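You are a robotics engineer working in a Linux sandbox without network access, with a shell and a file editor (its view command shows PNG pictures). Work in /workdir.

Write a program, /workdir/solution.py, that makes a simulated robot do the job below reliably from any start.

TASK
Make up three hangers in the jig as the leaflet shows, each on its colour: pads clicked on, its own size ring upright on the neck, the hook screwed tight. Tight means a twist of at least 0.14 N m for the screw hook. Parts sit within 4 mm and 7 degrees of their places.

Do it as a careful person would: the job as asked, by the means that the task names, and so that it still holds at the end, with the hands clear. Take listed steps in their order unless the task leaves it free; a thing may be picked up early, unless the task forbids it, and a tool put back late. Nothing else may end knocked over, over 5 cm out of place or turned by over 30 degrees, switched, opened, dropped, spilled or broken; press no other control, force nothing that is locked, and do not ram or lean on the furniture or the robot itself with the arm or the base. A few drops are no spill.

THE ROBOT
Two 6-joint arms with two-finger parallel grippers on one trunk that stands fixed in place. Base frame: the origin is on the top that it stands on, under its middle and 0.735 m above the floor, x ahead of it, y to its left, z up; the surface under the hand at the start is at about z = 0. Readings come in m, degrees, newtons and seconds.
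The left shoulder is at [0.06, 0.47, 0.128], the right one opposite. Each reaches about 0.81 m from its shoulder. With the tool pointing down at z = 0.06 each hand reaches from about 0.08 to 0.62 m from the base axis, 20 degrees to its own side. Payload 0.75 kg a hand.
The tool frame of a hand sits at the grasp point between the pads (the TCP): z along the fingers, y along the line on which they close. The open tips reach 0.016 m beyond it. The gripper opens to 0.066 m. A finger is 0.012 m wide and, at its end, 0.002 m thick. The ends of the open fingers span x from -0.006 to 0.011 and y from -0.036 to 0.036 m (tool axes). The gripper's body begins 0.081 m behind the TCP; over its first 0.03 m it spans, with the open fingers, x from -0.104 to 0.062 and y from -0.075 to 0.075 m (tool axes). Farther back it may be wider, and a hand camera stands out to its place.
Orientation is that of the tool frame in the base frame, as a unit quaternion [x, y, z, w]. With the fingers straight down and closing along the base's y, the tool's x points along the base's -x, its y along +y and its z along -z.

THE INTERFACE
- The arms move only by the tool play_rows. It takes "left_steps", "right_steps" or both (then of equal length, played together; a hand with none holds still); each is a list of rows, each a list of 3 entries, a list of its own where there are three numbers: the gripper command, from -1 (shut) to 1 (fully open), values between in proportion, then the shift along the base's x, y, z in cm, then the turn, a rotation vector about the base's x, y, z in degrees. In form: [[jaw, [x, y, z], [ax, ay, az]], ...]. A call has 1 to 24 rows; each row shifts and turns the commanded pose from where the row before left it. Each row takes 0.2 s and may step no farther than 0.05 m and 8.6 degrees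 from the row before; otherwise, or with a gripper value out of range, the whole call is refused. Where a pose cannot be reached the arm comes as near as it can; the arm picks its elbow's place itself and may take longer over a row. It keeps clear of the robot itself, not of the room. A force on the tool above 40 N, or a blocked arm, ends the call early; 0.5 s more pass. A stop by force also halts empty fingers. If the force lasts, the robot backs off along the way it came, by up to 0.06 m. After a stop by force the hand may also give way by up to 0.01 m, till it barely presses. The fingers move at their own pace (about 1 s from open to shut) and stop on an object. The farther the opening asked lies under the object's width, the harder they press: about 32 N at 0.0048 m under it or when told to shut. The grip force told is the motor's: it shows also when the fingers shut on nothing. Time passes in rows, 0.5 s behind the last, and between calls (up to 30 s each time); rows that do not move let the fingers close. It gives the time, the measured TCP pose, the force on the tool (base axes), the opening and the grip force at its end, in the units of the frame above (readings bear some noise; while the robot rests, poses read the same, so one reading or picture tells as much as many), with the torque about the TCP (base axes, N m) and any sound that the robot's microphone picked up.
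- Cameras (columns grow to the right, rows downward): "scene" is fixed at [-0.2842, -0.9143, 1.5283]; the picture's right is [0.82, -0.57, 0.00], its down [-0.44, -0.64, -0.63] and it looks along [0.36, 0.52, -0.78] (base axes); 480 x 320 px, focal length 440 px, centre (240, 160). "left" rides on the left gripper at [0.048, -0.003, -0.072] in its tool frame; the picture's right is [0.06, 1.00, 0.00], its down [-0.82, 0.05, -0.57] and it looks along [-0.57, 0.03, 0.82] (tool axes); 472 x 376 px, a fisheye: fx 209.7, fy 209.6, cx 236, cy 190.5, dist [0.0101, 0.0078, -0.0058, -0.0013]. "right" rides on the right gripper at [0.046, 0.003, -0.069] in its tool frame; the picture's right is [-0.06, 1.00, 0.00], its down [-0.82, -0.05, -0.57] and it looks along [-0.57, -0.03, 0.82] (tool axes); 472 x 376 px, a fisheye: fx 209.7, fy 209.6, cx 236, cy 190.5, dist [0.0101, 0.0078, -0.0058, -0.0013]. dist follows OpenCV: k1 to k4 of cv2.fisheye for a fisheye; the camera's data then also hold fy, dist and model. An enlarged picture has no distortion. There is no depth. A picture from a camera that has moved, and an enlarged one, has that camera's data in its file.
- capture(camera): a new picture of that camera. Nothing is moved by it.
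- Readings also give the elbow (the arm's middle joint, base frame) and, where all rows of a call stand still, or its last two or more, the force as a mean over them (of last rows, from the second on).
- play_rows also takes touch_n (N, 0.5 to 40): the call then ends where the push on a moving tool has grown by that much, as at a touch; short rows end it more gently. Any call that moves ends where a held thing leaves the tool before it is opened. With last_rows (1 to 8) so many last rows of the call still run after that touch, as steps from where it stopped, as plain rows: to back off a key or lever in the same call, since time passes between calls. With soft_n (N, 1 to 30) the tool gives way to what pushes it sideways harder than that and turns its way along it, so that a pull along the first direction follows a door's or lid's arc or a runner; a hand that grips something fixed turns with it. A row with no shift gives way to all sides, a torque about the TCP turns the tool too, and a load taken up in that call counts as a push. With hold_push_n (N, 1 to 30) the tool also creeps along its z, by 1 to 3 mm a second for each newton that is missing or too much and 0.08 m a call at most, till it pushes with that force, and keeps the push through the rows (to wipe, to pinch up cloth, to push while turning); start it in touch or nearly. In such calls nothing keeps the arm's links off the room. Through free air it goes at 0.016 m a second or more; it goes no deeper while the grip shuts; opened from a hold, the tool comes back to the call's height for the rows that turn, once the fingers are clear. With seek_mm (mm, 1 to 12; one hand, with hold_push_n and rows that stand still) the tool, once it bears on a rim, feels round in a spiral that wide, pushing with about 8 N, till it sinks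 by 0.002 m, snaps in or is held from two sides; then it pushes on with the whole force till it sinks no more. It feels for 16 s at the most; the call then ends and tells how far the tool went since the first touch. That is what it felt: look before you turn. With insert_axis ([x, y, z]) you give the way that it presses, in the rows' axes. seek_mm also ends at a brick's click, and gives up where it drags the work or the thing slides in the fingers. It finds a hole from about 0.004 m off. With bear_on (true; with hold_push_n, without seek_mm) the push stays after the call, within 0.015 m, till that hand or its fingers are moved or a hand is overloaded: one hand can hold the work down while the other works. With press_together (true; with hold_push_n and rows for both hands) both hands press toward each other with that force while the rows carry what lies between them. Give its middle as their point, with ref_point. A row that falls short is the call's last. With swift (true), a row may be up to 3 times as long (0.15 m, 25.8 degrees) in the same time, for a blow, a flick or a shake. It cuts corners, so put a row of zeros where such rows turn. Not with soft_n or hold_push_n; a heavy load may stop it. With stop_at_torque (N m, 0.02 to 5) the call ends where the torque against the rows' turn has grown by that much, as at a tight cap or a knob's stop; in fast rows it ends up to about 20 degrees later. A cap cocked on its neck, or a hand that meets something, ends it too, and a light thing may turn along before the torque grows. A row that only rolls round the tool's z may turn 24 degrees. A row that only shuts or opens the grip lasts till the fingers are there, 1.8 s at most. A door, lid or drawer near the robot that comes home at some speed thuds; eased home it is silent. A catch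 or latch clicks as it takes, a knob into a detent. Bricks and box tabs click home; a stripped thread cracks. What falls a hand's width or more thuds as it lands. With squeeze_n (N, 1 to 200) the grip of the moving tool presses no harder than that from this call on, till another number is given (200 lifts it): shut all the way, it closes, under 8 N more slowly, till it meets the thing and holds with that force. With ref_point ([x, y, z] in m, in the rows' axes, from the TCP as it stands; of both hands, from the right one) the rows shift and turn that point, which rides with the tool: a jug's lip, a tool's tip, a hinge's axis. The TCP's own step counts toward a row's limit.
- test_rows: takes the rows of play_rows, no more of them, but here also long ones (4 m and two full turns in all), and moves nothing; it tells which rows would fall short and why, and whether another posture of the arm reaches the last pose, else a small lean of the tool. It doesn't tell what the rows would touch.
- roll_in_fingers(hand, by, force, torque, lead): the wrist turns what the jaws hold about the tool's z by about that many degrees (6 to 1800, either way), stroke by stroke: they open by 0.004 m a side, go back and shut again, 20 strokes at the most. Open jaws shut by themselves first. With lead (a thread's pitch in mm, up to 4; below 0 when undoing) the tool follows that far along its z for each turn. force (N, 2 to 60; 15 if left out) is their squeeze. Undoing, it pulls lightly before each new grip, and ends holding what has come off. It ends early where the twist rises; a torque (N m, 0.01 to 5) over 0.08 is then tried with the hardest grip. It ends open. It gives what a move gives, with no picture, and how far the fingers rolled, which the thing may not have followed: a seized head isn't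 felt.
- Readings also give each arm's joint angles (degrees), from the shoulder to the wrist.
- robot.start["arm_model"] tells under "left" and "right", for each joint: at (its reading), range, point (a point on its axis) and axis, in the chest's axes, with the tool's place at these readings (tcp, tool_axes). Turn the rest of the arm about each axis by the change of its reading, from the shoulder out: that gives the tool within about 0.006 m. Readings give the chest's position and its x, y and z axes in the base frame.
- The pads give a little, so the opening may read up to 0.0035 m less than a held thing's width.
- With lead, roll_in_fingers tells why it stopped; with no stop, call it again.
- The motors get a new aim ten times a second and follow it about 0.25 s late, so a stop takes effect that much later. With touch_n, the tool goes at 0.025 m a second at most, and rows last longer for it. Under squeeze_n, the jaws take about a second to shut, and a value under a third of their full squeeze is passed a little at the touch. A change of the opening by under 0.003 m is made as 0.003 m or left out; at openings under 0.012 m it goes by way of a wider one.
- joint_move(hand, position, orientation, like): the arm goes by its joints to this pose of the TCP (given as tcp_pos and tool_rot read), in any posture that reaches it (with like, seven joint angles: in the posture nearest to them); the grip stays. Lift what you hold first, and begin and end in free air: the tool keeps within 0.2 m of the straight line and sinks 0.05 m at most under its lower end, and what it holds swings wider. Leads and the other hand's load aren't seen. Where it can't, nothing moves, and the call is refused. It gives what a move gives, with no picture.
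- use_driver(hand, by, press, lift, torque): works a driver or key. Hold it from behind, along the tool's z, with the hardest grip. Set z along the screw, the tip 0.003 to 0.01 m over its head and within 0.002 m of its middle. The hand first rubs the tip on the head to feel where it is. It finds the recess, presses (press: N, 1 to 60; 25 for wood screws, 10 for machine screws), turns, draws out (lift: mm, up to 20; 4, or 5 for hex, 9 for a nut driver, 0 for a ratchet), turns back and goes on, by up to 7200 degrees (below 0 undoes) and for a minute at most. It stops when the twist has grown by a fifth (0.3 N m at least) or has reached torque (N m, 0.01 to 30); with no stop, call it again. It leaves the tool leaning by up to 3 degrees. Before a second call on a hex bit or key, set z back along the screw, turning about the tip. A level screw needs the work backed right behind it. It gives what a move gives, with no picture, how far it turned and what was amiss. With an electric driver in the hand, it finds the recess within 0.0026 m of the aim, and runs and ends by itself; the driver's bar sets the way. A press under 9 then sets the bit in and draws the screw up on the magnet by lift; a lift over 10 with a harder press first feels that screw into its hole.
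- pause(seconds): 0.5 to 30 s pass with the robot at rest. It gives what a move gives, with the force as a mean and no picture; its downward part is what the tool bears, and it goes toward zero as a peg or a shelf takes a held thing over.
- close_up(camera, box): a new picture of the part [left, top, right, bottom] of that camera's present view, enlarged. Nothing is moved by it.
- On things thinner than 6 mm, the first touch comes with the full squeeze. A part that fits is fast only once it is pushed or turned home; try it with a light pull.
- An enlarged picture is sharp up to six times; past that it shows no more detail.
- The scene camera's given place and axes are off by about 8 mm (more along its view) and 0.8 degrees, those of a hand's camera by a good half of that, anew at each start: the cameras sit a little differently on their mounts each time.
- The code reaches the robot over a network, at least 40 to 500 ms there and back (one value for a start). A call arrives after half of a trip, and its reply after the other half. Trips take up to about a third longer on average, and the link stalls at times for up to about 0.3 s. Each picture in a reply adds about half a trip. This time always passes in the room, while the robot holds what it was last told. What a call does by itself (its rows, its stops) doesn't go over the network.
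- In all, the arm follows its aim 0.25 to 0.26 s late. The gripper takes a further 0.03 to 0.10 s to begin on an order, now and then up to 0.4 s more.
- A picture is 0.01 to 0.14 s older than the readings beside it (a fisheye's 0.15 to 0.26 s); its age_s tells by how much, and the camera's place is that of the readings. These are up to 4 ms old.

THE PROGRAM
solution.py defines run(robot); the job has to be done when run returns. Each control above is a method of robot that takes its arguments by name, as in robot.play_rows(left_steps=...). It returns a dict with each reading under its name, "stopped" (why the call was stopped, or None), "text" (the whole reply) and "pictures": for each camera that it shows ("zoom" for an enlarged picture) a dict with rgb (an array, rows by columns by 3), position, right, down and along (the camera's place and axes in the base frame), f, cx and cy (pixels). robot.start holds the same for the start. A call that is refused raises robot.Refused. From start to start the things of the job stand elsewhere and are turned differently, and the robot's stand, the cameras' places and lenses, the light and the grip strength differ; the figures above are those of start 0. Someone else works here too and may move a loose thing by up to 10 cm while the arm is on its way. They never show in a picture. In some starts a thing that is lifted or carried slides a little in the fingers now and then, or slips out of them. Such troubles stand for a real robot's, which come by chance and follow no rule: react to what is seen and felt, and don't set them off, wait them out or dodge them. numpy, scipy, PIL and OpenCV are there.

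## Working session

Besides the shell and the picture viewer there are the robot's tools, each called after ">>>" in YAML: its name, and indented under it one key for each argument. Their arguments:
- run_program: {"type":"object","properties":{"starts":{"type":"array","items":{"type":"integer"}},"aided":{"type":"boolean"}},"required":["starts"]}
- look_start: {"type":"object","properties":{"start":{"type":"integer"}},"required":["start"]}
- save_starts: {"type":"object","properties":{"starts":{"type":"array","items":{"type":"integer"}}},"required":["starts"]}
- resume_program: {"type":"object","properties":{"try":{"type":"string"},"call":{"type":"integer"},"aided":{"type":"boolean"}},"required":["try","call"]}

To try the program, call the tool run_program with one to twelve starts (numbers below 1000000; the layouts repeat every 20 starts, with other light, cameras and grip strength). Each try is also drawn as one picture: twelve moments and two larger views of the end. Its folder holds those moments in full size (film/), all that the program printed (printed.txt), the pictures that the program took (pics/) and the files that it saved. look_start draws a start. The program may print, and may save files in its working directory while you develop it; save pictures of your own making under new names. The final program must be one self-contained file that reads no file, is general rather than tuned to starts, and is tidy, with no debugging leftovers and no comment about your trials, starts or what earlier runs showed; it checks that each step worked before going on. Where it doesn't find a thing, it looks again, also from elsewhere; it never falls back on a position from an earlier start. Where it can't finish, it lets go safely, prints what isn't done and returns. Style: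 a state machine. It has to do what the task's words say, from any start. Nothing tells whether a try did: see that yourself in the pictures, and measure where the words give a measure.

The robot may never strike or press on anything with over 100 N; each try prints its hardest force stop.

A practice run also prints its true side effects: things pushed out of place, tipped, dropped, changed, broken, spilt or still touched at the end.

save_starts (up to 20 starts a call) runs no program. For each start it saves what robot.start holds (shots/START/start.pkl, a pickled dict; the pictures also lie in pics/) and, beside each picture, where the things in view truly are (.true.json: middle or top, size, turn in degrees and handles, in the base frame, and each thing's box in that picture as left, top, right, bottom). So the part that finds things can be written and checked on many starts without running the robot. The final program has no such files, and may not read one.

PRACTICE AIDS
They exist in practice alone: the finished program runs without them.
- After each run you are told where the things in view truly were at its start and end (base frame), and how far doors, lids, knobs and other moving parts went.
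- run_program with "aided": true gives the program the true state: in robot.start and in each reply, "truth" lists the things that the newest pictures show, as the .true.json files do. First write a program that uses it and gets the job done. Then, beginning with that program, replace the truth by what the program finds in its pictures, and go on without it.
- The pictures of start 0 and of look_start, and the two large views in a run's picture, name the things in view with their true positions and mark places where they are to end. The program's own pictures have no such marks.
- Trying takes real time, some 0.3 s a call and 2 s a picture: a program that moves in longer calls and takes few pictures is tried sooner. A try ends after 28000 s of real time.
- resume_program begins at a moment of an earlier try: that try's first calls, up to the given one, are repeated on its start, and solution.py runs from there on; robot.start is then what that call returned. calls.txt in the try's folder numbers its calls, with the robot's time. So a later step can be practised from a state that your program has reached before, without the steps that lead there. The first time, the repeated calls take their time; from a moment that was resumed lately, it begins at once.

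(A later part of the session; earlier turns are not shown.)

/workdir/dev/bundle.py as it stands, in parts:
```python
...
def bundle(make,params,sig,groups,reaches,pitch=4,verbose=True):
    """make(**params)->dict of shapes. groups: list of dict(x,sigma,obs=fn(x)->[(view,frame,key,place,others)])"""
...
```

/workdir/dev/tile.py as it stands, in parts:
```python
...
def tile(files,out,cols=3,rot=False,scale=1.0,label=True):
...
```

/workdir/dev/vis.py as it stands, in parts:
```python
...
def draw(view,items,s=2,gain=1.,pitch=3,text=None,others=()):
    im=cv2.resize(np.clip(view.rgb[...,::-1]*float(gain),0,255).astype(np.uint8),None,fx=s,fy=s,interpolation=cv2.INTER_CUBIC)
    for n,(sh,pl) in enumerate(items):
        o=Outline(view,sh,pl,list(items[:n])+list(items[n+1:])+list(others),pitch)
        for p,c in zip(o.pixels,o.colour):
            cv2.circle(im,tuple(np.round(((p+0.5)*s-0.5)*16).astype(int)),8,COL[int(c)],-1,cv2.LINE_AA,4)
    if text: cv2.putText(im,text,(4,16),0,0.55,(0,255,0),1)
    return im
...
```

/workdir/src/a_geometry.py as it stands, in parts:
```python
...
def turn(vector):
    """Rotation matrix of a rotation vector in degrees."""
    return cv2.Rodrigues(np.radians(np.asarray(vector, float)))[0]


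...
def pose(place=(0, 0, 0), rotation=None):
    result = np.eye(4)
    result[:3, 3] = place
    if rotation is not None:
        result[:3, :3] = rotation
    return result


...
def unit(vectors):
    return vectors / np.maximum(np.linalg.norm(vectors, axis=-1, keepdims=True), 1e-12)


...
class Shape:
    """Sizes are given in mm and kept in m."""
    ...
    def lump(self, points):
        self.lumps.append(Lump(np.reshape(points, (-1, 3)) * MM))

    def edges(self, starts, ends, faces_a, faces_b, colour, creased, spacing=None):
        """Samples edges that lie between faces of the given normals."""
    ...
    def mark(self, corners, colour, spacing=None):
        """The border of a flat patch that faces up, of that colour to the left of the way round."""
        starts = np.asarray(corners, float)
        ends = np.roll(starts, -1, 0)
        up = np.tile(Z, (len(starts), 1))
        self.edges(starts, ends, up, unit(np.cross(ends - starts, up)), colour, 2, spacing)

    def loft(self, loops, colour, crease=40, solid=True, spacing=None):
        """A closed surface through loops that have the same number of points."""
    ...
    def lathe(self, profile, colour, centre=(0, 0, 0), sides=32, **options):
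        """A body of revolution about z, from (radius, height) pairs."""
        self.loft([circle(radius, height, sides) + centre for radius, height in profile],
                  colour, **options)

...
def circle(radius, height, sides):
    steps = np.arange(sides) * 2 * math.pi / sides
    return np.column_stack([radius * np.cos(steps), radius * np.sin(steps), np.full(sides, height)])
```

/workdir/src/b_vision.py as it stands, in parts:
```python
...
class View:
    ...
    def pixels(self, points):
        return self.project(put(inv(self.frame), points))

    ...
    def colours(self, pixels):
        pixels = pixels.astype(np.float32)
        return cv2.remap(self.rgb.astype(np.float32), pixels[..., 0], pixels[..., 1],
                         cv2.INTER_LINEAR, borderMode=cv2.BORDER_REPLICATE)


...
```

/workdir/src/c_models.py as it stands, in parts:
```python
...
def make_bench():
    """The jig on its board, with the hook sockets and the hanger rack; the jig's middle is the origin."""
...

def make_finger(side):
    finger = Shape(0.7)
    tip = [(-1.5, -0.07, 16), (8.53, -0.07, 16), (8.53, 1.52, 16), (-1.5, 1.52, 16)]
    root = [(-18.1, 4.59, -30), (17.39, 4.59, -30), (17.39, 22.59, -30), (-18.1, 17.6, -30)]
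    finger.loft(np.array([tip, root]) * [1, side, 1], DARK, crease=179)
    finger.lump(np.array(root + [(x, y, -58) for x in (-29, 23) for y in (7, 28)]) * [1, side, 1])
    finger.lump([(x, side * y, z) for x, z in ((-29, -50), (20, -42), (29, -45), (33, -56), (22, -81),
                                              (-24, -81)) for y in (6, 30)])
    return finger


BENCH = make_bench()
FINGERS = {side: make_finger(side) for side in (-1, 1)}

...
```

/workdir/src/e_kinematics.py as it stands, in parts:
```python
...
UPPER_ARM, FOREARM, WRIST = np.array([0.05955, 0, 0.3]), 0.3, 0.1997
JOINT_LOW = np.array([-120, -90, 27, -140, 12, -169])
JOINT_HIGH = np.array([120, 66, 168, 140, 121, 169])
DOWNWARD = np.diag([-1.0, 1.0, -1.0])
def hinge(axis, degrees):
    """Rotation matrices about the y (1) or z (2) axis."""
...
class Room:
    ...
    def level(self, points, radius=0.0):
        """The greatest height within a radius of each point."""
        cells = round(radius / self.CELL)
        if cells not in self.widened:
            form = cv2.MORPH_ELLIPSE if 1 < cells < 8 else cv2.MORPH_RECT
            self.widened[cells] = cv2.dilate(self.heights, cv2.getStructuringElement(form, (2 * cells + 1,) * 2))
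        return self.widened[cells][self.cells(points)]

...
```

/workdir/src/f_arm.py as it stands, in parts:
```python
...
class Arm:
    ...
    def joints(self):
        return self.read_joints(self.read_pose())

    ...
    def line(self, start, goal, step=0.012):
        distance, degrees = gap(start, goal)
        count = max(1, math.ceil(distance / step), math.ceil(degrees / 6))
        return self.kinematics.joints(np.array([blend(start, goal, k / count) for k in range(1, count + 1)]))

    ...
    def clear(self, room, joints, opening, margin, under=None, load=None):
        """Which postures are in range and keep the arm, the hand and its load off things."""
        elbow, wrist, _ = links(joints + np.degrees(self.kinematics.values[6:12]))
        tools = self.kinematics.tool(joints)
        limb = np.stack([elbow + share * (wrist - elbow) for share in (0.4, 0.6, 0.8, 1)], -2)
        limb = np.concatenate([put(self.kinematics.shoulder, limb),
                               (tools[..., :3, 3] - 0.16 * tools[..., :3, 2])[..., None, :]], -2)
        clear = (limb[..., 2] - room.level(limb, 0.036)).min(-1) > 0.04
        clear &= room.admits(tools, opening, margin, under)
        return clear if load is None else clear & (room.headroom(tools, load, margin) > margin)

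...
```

View /workdir/view/t.png

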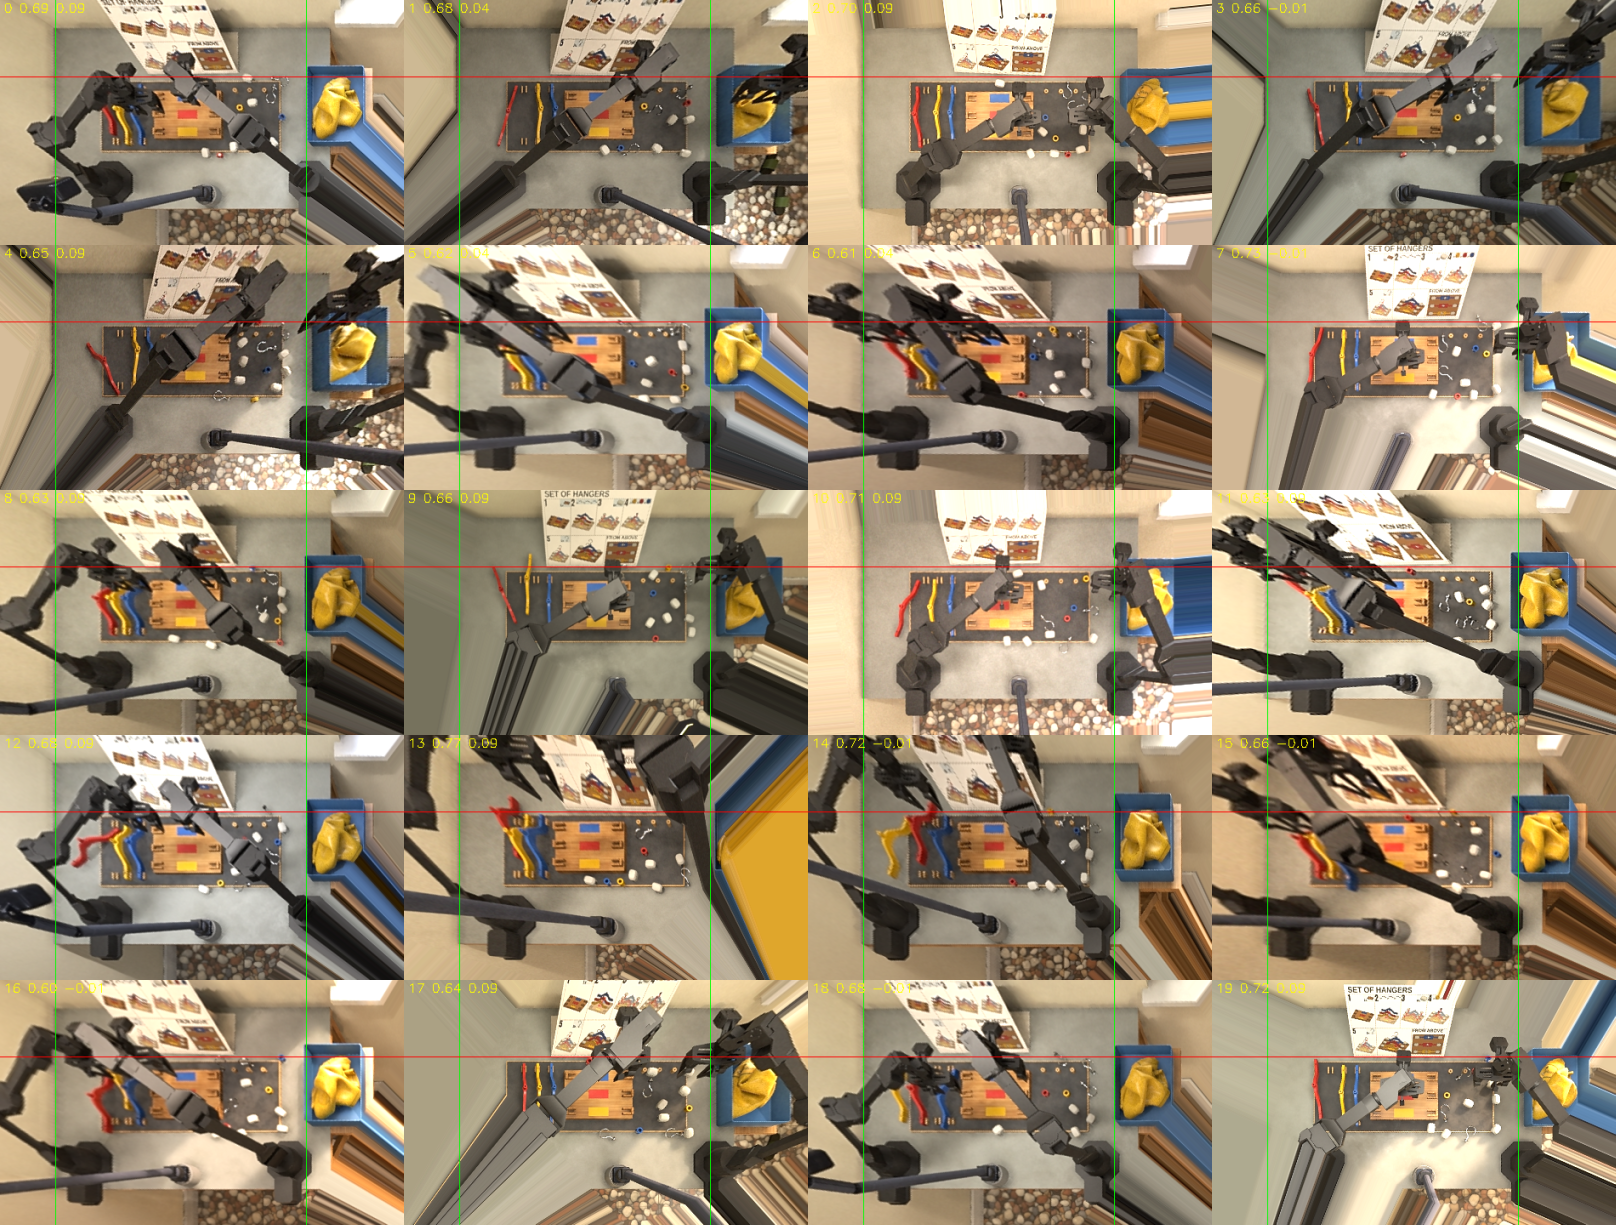

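```bash
cd /workdir && python3 - <<'E'
s=open('src/c_models.py').read()
s=s.replace('''def make_finger''','''def make_surroundings():
    """The leaflet on its stand, the tub and the two walls, all a little larger than they are."""
    things = Shape(9)
    things.lump([(x, y, z) for y in (-290, 270) for x, z in ((188, 0), (335, 290), (420, 290), (420, 0))])
    for low, high in (((-170, -760, 0), (240, -545, 85)), ((-500, 640, 0), (500, 760, 900)),
                      ((400, -760, 0), (500, 760, 900))):
        things.lump(list(itertools.product(*zip(low, high))))
    return things


def make_stand():
    """The robot's own fixed parts, in its base frame."""
    stand = Shape(9)
    for x, y, radius, top in ((0, 0, 62, 900), (60, 470, 115, 50), (60, -470, 115, 50), (60, 470, 85, 200),
                              (60, -470, 85, 200)):
        stand.lump([circle(radius, z, 12) + (x, y, 0) for z in (0, top)])
    return stand


def make_finger''').replace("BENCH = make_bench()\n","BENCH, SURROUNDINGS, STAND = make_bench(), make_surroundings(), make_stand()\n")
open('src/c_models.py','w').write(s)
s=open('src/e_kinematics.py').read()
s=s.replace("JOINT_LOW = np.array([-120, -90, 27,","JOINT_LOW = np.array([-120, -70, 27,").replace("[120, 66, 168, 140, 121, 169]","[120, 66, 150, 140, 121, 169]")
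open('src/e_kinematics.py','w').write(s)
s=open('src/f_arm.py').read()
s=s.replace("""        limb = np.stack([elbow + share * (wrist - elbow) for share in (0.4, 0.6, 0.8, 1)], -2)
""","""        crook = hinge(2, joints[..., 0]) @ hinge(1, joints[..., 1]) @ (UPPER_ARM * Z)
        limb = np.stack([crook] + [elbow + share * (wrist - elbow) for share in (0, 0.4, 0.6, 0.8, 1)], -2)
""").replace("room.level(limb, 0.036)","room.level(limb, 0.04)")
open('src/f_arm.py','w').write(s)
E
cd dev; cat > parts.py <<'E'
from vis import *
from f_arm import *
def load(name,starts=(0,3,7,15),run=10):
    out=[]
    for s in starts:
        for o in pickle.load(open(f'/workdir/runs/{run:03d}_start{s}/parts.pkl','rb'))[0]:
            if o['name']==name: o['start']=s; out.append(o)
    return out
def show(v,g=None):
    im=v.rgb[...,::-1].astype(float); g=g or min(2.5,200/np.percentile(im,98))
    return np.clip(im*g,0,255).astype(np.uint8)
E
python3 - <<'E'
from parts import *
O=load('pad'); print([(o['start'],o['t']['tilt']) for o in O])
tile([show(o['zoom']) for o in O if o['start'] in (0,7)][:20],'../view/t.png',5,scale=0.66)
E
```

```text
[(0, 0), (0, 0), (0, 0), (0, 0), (0, 0), (0, 27), (0, 27), (0, 27), (0, 27), (0, 27), (3, 0), (3, 0), (3, 0), (3, 0), (3, 0), (3, 27), (3, 27), (3, 27), (3, 27), (3, 27), (7, 0), (7, 0), (7, 19), (7, 19), (7, 19), (7, 19), (7, 19), (15, 0), (15, 0), (15, 0), (15, 0), (15, 0), (15, 27), (15, 27), (15, 27), (15, 27), (15, 27)]
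```

View /workdir/view/t.png

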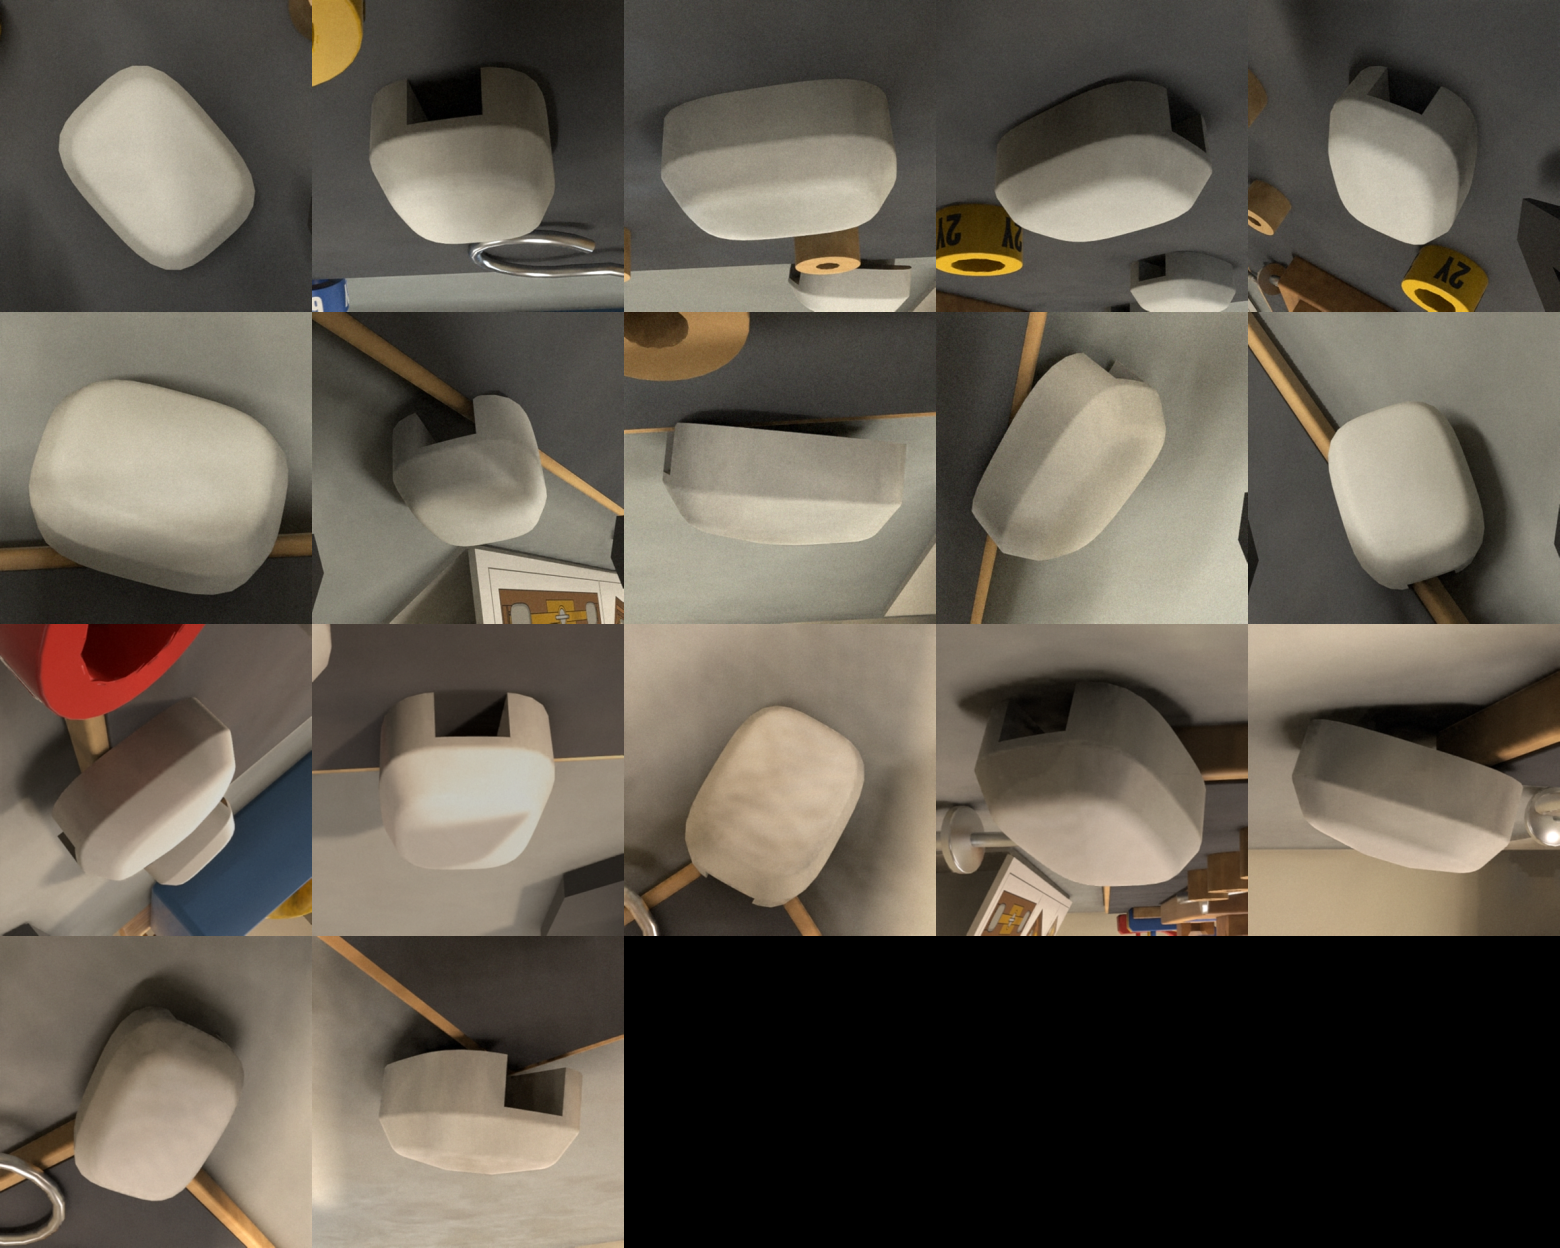

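```bash
cd /workdir/dev; python3 - <<'E'
from parts import *
O=load('hook'); print([(o['start'],o['t']['tilt']) for o in O])
tile([show(o['zoom']) for o in O if o['start']==0][:5]+[show(o['zoom']) for o in O if o['start']==15],'../view/t.png',5,scale=0.66)
tile([show(o['zoom']) for o in load('neck',(0,))+load('end',(0,))+load('ring',(0,))[:1]+load('hanger',(0,))+load('ring',(3,))[5:10]],'../view/t2.png',5,scale=0.62)
E
```

```text
[(0, 97), (0, 97), (0, 97), (0, 97), (0, 97), (0, 96), (0, 96), (0, 96), (0, 96), (0, 96), (3, 96), (3, 96), (3, 96), (3, 96), (3, 96), (3, 96), (3, 96), (3, 96), (3, 96), (3, 96), (7, 86), (7, 86), (7, 86), (7, 86), (7, 86), (7, 96), (7, 96), (7, 96), (7, 96), (7, 96), (15, 96), (15, 96), (15, 96), (15, 96), (15, 96), (15, 0), (15, 0), (15, 0), (15, 0), (15, 0)]
```

View /workdir/view/t.png

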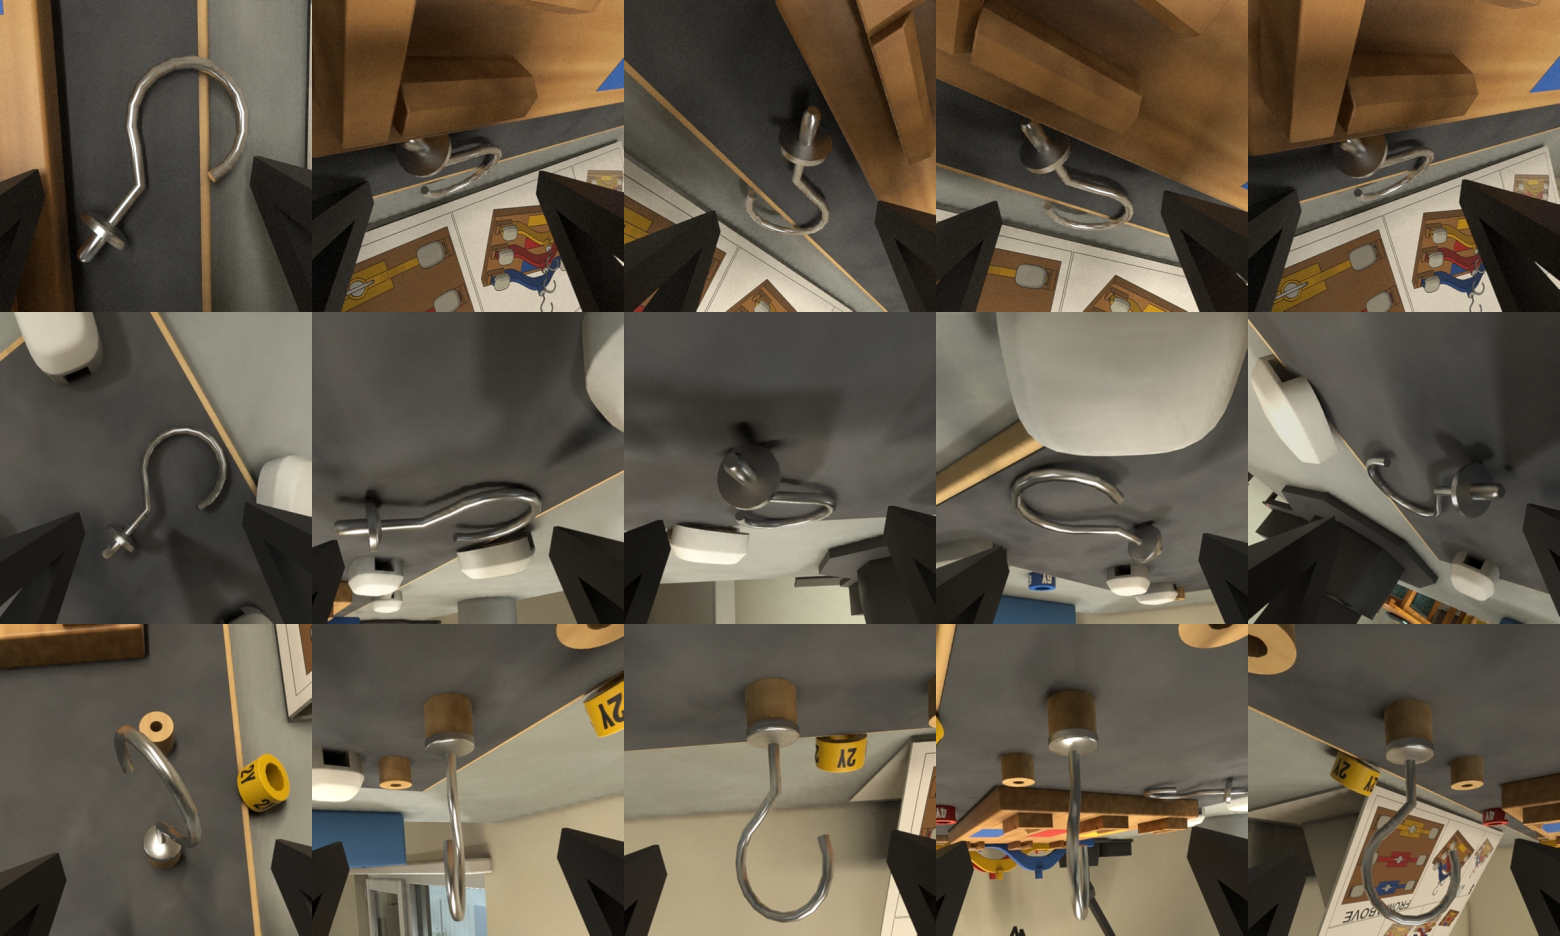

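View /workdir/view/t2.png

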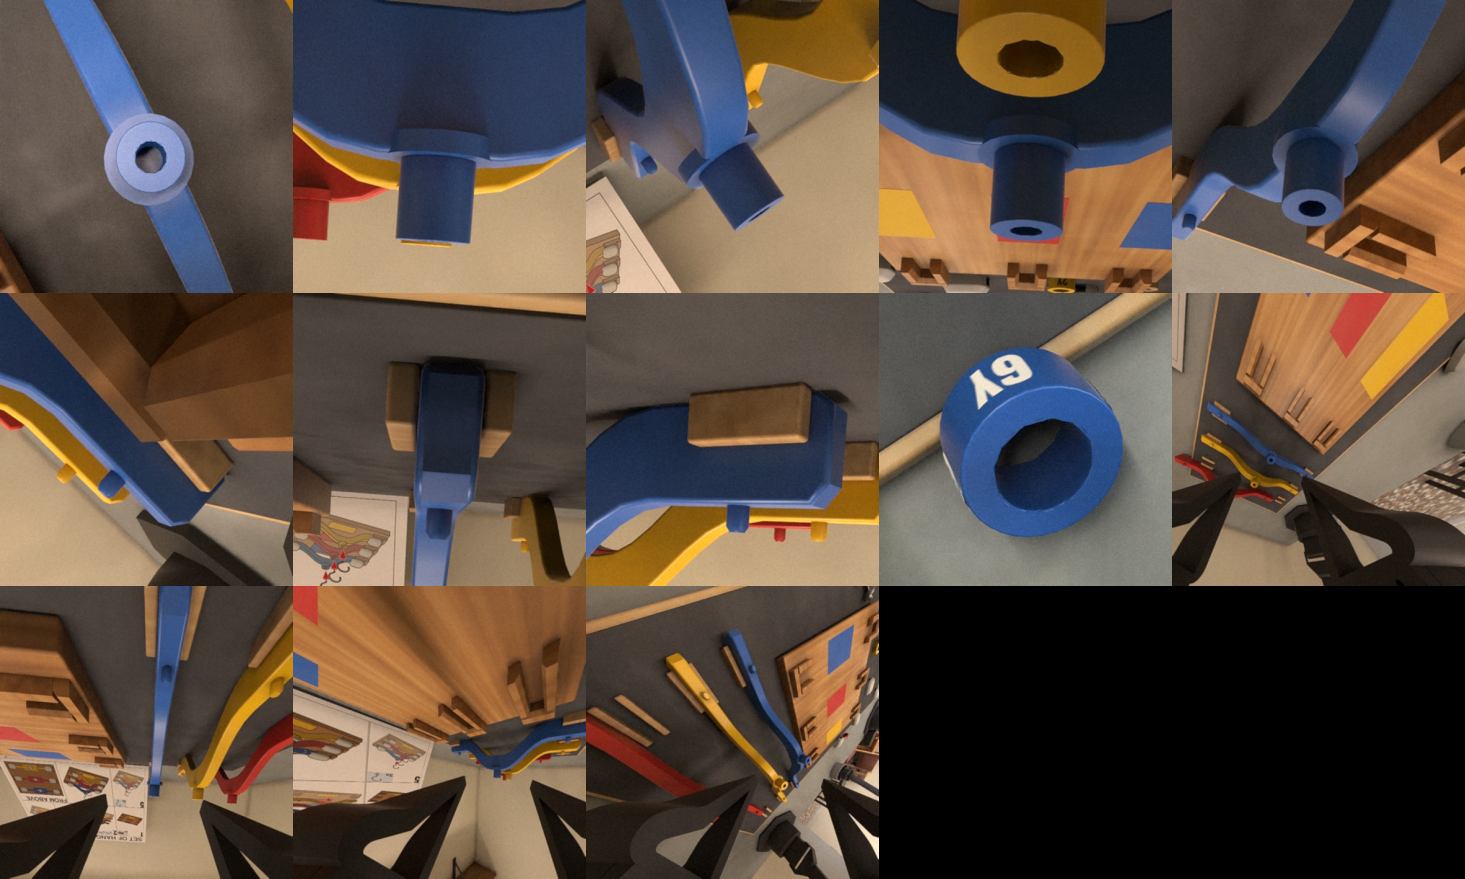

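```bash
cd /workdir/dev; cat >> parts.py <<'E'
def rect(v,T,xr,zr,res,y=0.,step=10,g=None):
    u,w=np.meshgrid(np.arange(*xr,res),np.arange(zr[1],zr[0],-res)); P=put(T,np.stack([u,0*u+y,w],-1)*MM)
    im=v.colours(v.pixels(P))[...,::-1]; im=np.clip(im*(g or 200/np.percentile(im,97)),0,255).astype(np.uint8).copy(); o=im.copy()
    for a in range(-(-xr[0]//step)*step,xr[1],step): x=round((a-xr[0])/res); cv2.line(o,(x,0),(x,9999),(0,255,0)); cv2.putText(im,str(a),(x-8,im.shape[0]-3),0,.35,(0,0,255))
    for a in range(-(-zr[0]//step)*step,zr[1],step): y_=round((zr[1]-a)/res); cv2.line(o,(0,y_),(9999,y_),(0,255,0)); cv2.putText(im,str(a),(2,y_+3),0,.35,(0,0,255))
    return cv2.addWeighted(im,.75,o,.25,0)
E
python3 - <<'E'
from parts import *
T=pose((0,0.2153,0.011)); N=load('neck',(0,)); E_=load('end',(0,))
a=rect(N[1]['whole'],T,(-150,150),(-5,95),0.2,-5)
b=rect(N[1]['zoom'],T,(-30,30),(30,95),0.13,0,5); c=rect(E_[2]['zoom'],T,(-146,-82),(-5,45),0.1,0,5)
H=load('hook',(15,))[7]; K=pose((0.1154,-0.2833,0.0247),turn(Z*-55)); d=rect(H['zoom'],K,(-32,32),(-5,80),0.17,0,5)
o=np.zeros((1000,1500,3),np.uint8); o[:500]=a[:500,:1500]; x=0
for i in (b,c,d): o[500:500+min(500,i.shape[0]),x:x+i.shape[1]]=i[:500]; x+=i.shape[1]
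cv2.imwrite('../view/t.png',o)
E
```

```text
(no output)
```

View /workdir/view/t.png

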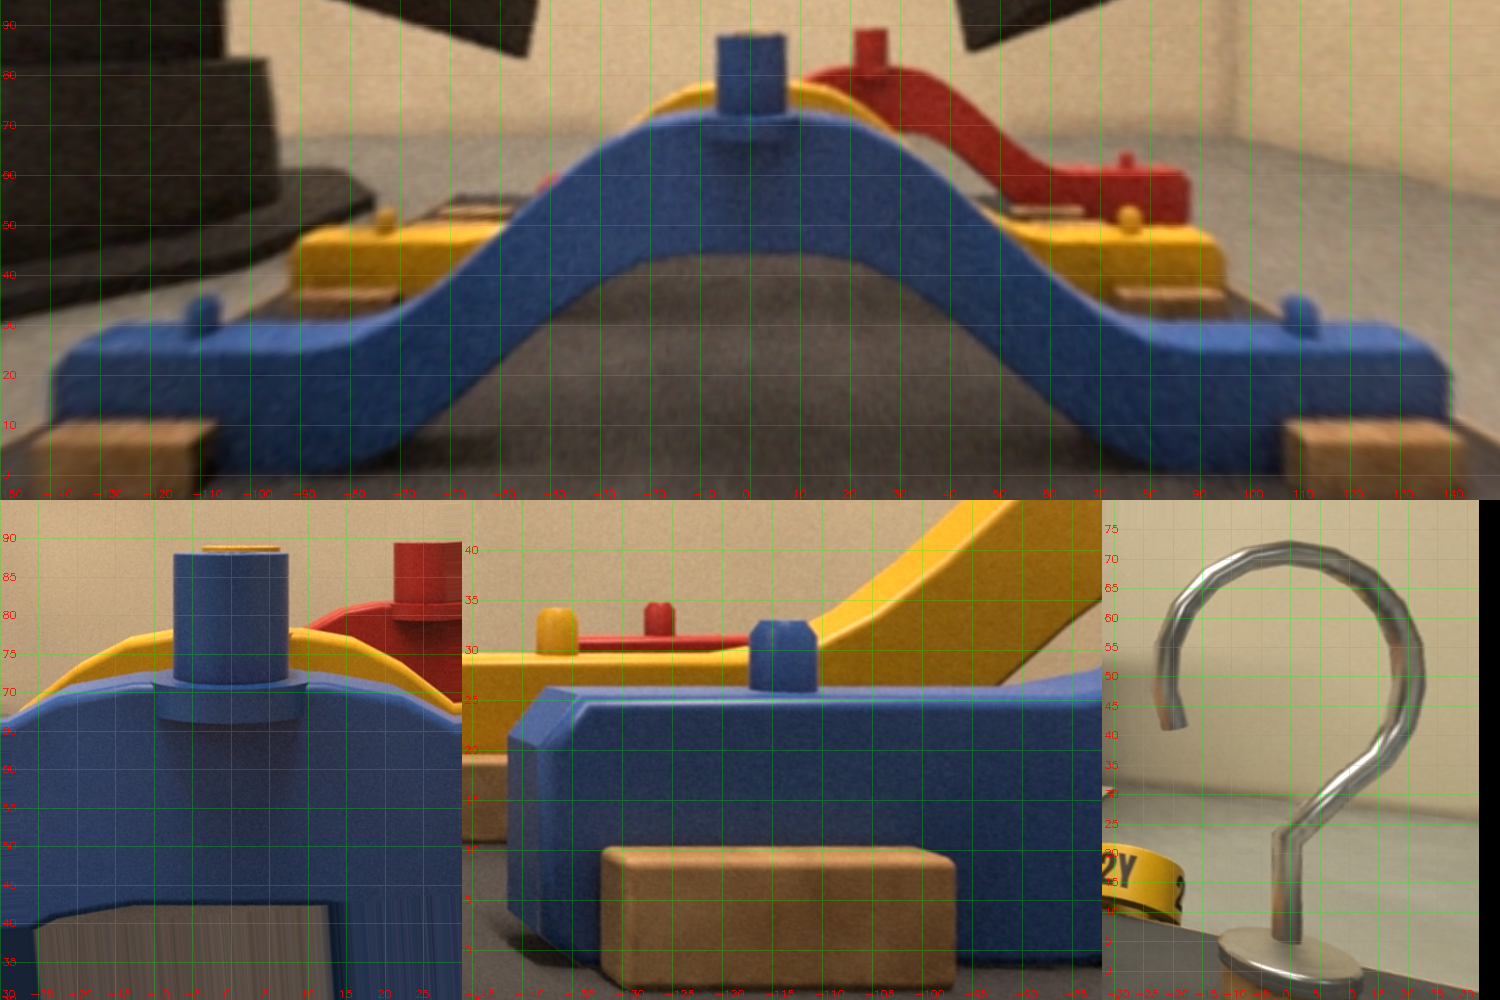

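```bash
cd /workdir/dev; cat > pm.py <<'E'
from parts import *
from bundle import bundle,nudge as nd
XS=[0,13,22,31,42,55,66,74,82,90,136,140]
HP=dict(**{f't{i}':z for i,z in enumerate([72.5,72.5,70.5,65.5,56.5,44,34.5,29.5,27,26,26,22])},**{f'b{i}':z for i,z in enumerate([44.,44,43,38.5,30,19,9,3.5,0.8,0,0,4])},
        w0=5.,w1=5.5,w2=6.,w3=4.5,bev=1.,nr=7.5,ntop=88.,cr=10.,ctop=71.,cbot=66.5,hr=3.,px=114.,pr=3.3,ptop=33.,pch=1.,L=140.)
def hanger(colour,**p):
    s=Shape(1.5); xs=np.array(XS[:-1]+[p['L']],float); w=np.interp(XS,[13,55,90,136,140],[p['w0'],p['w1'],p['w2'],p['w2'],p['w3']]); e=p['bev']
    half=[[(x,y,z) for y,z in ((h-e,b),(h,b+e),(h,t-e),(h-e,t),(e-h,t),(-h,t-e),(-h,b+e),(e-h,b))] for x,h,t,b in zip(xs,w,[p[f't{i}'] for i in range(12)],[p[f'b{i}'] for i in range(12)])]
    loops=np.concatenate([np.array(half[:0:-1])*[-1,1,1],half[1:]])
    s.loft(loops,colour,60,solid=False)
    for a,b in zip(loops,loops[1:]): s.lump([a,b])
    s.lathe([(p['cr'],p['cbot']),(p['cr'],p['ctop'])],ANY,spacing=.7)
    s.lathe([(p['nr'],p['ctop']-1),(p['nr'],p['ntop'])],ANY,spacing=.7)
    s.mark(circle(p['hr'],p['ntop'],16),DARK,.7)
    for k in (-1,1): s.lathe([(p['pr'],25),(p['pr'],p['ptop']-1.5),(p['pr']-p['pch'],p['ptop'])],ANY,(k*p['px'],0,0),16,spacing=.7)
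    return s
PP=dict(a=22.,b=17.,n=4.,z1=12.,s2=.86,z2=18.3,s3=.5,z3=20.4,z4=21.,cw=6.75,ch=10.)
def pad(**p):
    s=Shape(1.); t=(np.arange(40)+.5)*2*np.pi/40; r=(np.abs(np.cos(t))**p['n']+np.abs(np.sin(t))**p['n'])**(-1/p['n'])
    plan=np.c_[p['a']*r*np.cos(t),p['b']*r*np.sin(t)]
    loops=np.array([np.c_[plan*k,0*t+z] for k,z in ((1,0),(1,p['z1']),(p['s2'],p['z2']),(p['s3'],p['z3']),(.1,p['z4']))])
    s.loft(loops,BRIGHT,70,solid=False,spacing=2.5)
    s.samples=s.samples[(np.abs(s.samples[:,1])>6.9*MM)|(s.samples[:,2]>10.2*MM)]
    x=p['a']*(1-(p['cw']/p['b'])**p['n'])**(1/p['n'])
    for k in (-1,1):
        c=np.array([(k*x,-p['cw'],0),(k*x,-p['cw'],p['ch']),(k*(p['a']-.05),p['cw'],p['ch']),(k*x,p['cw'],0)]); c[2,0]=k*x
        s.edges(c[:-1],c[1:],np.tile(k*X,(3,1)),np.array([Y,-Z,-Y]),BRIGHT,1,.8)
        side=plan[k*plan[:,1]>p['cw']]; side=np.vstack([side,[(x,k*p['cw']),(-x,k*p['cw'])]]); s.lump([np.c_[side,0*side[:,0]+z] for z in (0,11)])
    l=loops.copy(); l[0,:,2]=p['ch']; s.lump(l)
    return s
RP=dict(ro=13.5,ri=8.,h=15.)
def ring(colour,**p):
    s=Shape(1.); prof=[(p['ri'],0),(p['ro'],0),(p['ro'],p['h']),(p['ri'],p['h']),(p['ri'],0)]
    s.lathe(prof,colour,solid=False); s.samples[np.hypot(*s.samples[:,:2].T)<10*MM,12]=ANY
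    L=np.array([circle(r,z,32) for r,z in prof[:4]]); L=np.concatenate([L,L[:,:1]],1)
    for k in range(0,32,2): s.lump(L[:,k:k+3:2])
    return s
KP=dict(w=2.,k=22.,R=21.,cz=50.5,cx=0.,a0=-42.,a1=207.,fr=10.,ft=3.,sr=2.75,sl=12.,sc=.7)
def hook(**p):
    s=Shape(1.); a=np.radians(np.linspace(p['a0'],p['a1'],13))
    path=np.vstack([[(0,0,2),(0,0,p['k'])],np.c_[p['cx']+p['R']*np.cos(a),0*a,p['cz']+p['R']*np.sin(a)]])
    d=unit(np.diff(path,axis=0)); t=unit(np.vstack([d[:1],d[1:]+d[:-1],d[-1:]])); n=np.cross(Y,t); c=circle(p['w'],0,12)
    n/=np.r_[1,(t[1:]*d).sum(1)][:,None]
    loops=path[:,None]+c[:,:1]*n[:,None]+c[:,1:2]*Y
    s.loft(loops,ANY,179,solid=False,spacing=1.3)
    for u,v in zip(loops,loops[1:]): s.lump([u,v])
    s.lathe([(p['fr'],0),(p['fr'],p['ft'])],ANY,spacing=.7)
    s.lathe([(p['sr']-p['sc'],-p['sl']),(p['sr'],1.5-p['sl']),(p['sr'],0.5)],ANY,sides=16,crease=179,spacing=.7)
    return s
def group(obs,key,T,sig=(2,2,1,1,1,3),whole=False):
    vs=[o['zoom'] for o in obs if o['found']]; fr=[v.frame.copy() for v in vs]
    for v in vs: v.rs=2
    def f(x): return [(v,fr[i]@nd(x[6+6*i:12+6*i]),key,T@nd(x[:6]),[]) for i,v in enumerate(vs)]
    return dict(x=np.zeros(6+6*len(vs)),sigma=np.r_[sig,np.tile([.4,.4,.3,.12,.12,.1],len(vs))],obs=f)
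def sheet(groups,S,name='../view/t.png',n=12,cols=4,scale=.8):
    ims=[]
    for g in groups:
        for v,fr,key,pl,_ in g['obs'](g['x']):
            v.frame=fr; ims.append(draw(v,[(S[key],pl)],1,200/np.percentile(v.rgb,98),pitch=5))
    tile(ims[:n],name,cols,scale=scale)
E
cat > t17.py <<'E'
from pm import *
groups=[]
for s in (0,3,7,15):
    O=load('neck',(s,))+load('end',(s,))+load('hanger',(s,)); t=O[0]['t']; c=O[0]['c']
    groups.append(group(O,'h',pose((*c[:2],.011),turn(Z*t['yaw'])),(1,1,.1,.3,.1,.5)))
mk=lambda **p:{'h':hanger(BLUE,**p)}
P=bundle(mk,HP,{k:1. for k in HP if k not in('t0','b0','b9','b10')},groups,[5,3,2,2,1.5])
print([np.round(g['x'][:6],2) for g in groups],[g['share'] for g in groups])
sheet(groups,mk(**P))
E
python3 t17.py
```

```text
reach 5 n 9479 share 0.82 rms 0.50
reach 3 n 9863 share 0.87 rms 0.47
reach 2 n 10071 share 0.87 rms 0.46
reach 2 n 10091 share 0.87 rms 0.47
reach 1.5 n 10087 share 0.87 rms 0.46
t1=72.00(0.07), t2=70.20(0.07), t3=65.51(0.07), t4=57.04(0.08), t5=44.61(0.15), t6=35.57(0.14), t7=30.34(0.11), t8=27.12(0.10), t9=26.02(0.07), t10=25.99(0.07), t11=21.68(0.15), b1=44.22(0.08), b2=42.46(0.08), b3=37.99(0.09), b4=29.75(0.12), b5=18.24(0.13), b6=9.07(0.10), b7=4.30(0.09), b8=1.41(0.11), b11=2.84(0.09), w0=5.86(0.02), w1=5.78(0.02), w2=5.89(0.01), w3=4.74(0.03), bev=0.84(0.04), nr=7.46(0.01), ntop=88.23(0.06), cr=11.04(0.01), ctop=72.26(0.06), cbot=68.22(0.06), hr=3.38(0.01), px=114.05(0.06), pr=3.02(0.02), ptop=32.98(0.05), pch=0.97(0.03), L=140.05(0.07)
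[array([ 0.01,  0.36, -0.  , -0.02,  0.04, -0.03]), array([ 0.07,  0.2 ,  0.08, -0.05,  0.01, -0.05]), array([ 0.09,  0.07,  0.09, -0.01,  0.  , -0.08]), array([ 0.23,  0.14, -0.16,  0.07, -0.09, -0.38])] [np.float64(0.8575545491972005), np.float64(0.8757297748123436), np.float64(0.8652975983292726), np.float64(0.8810222036028488)]
```

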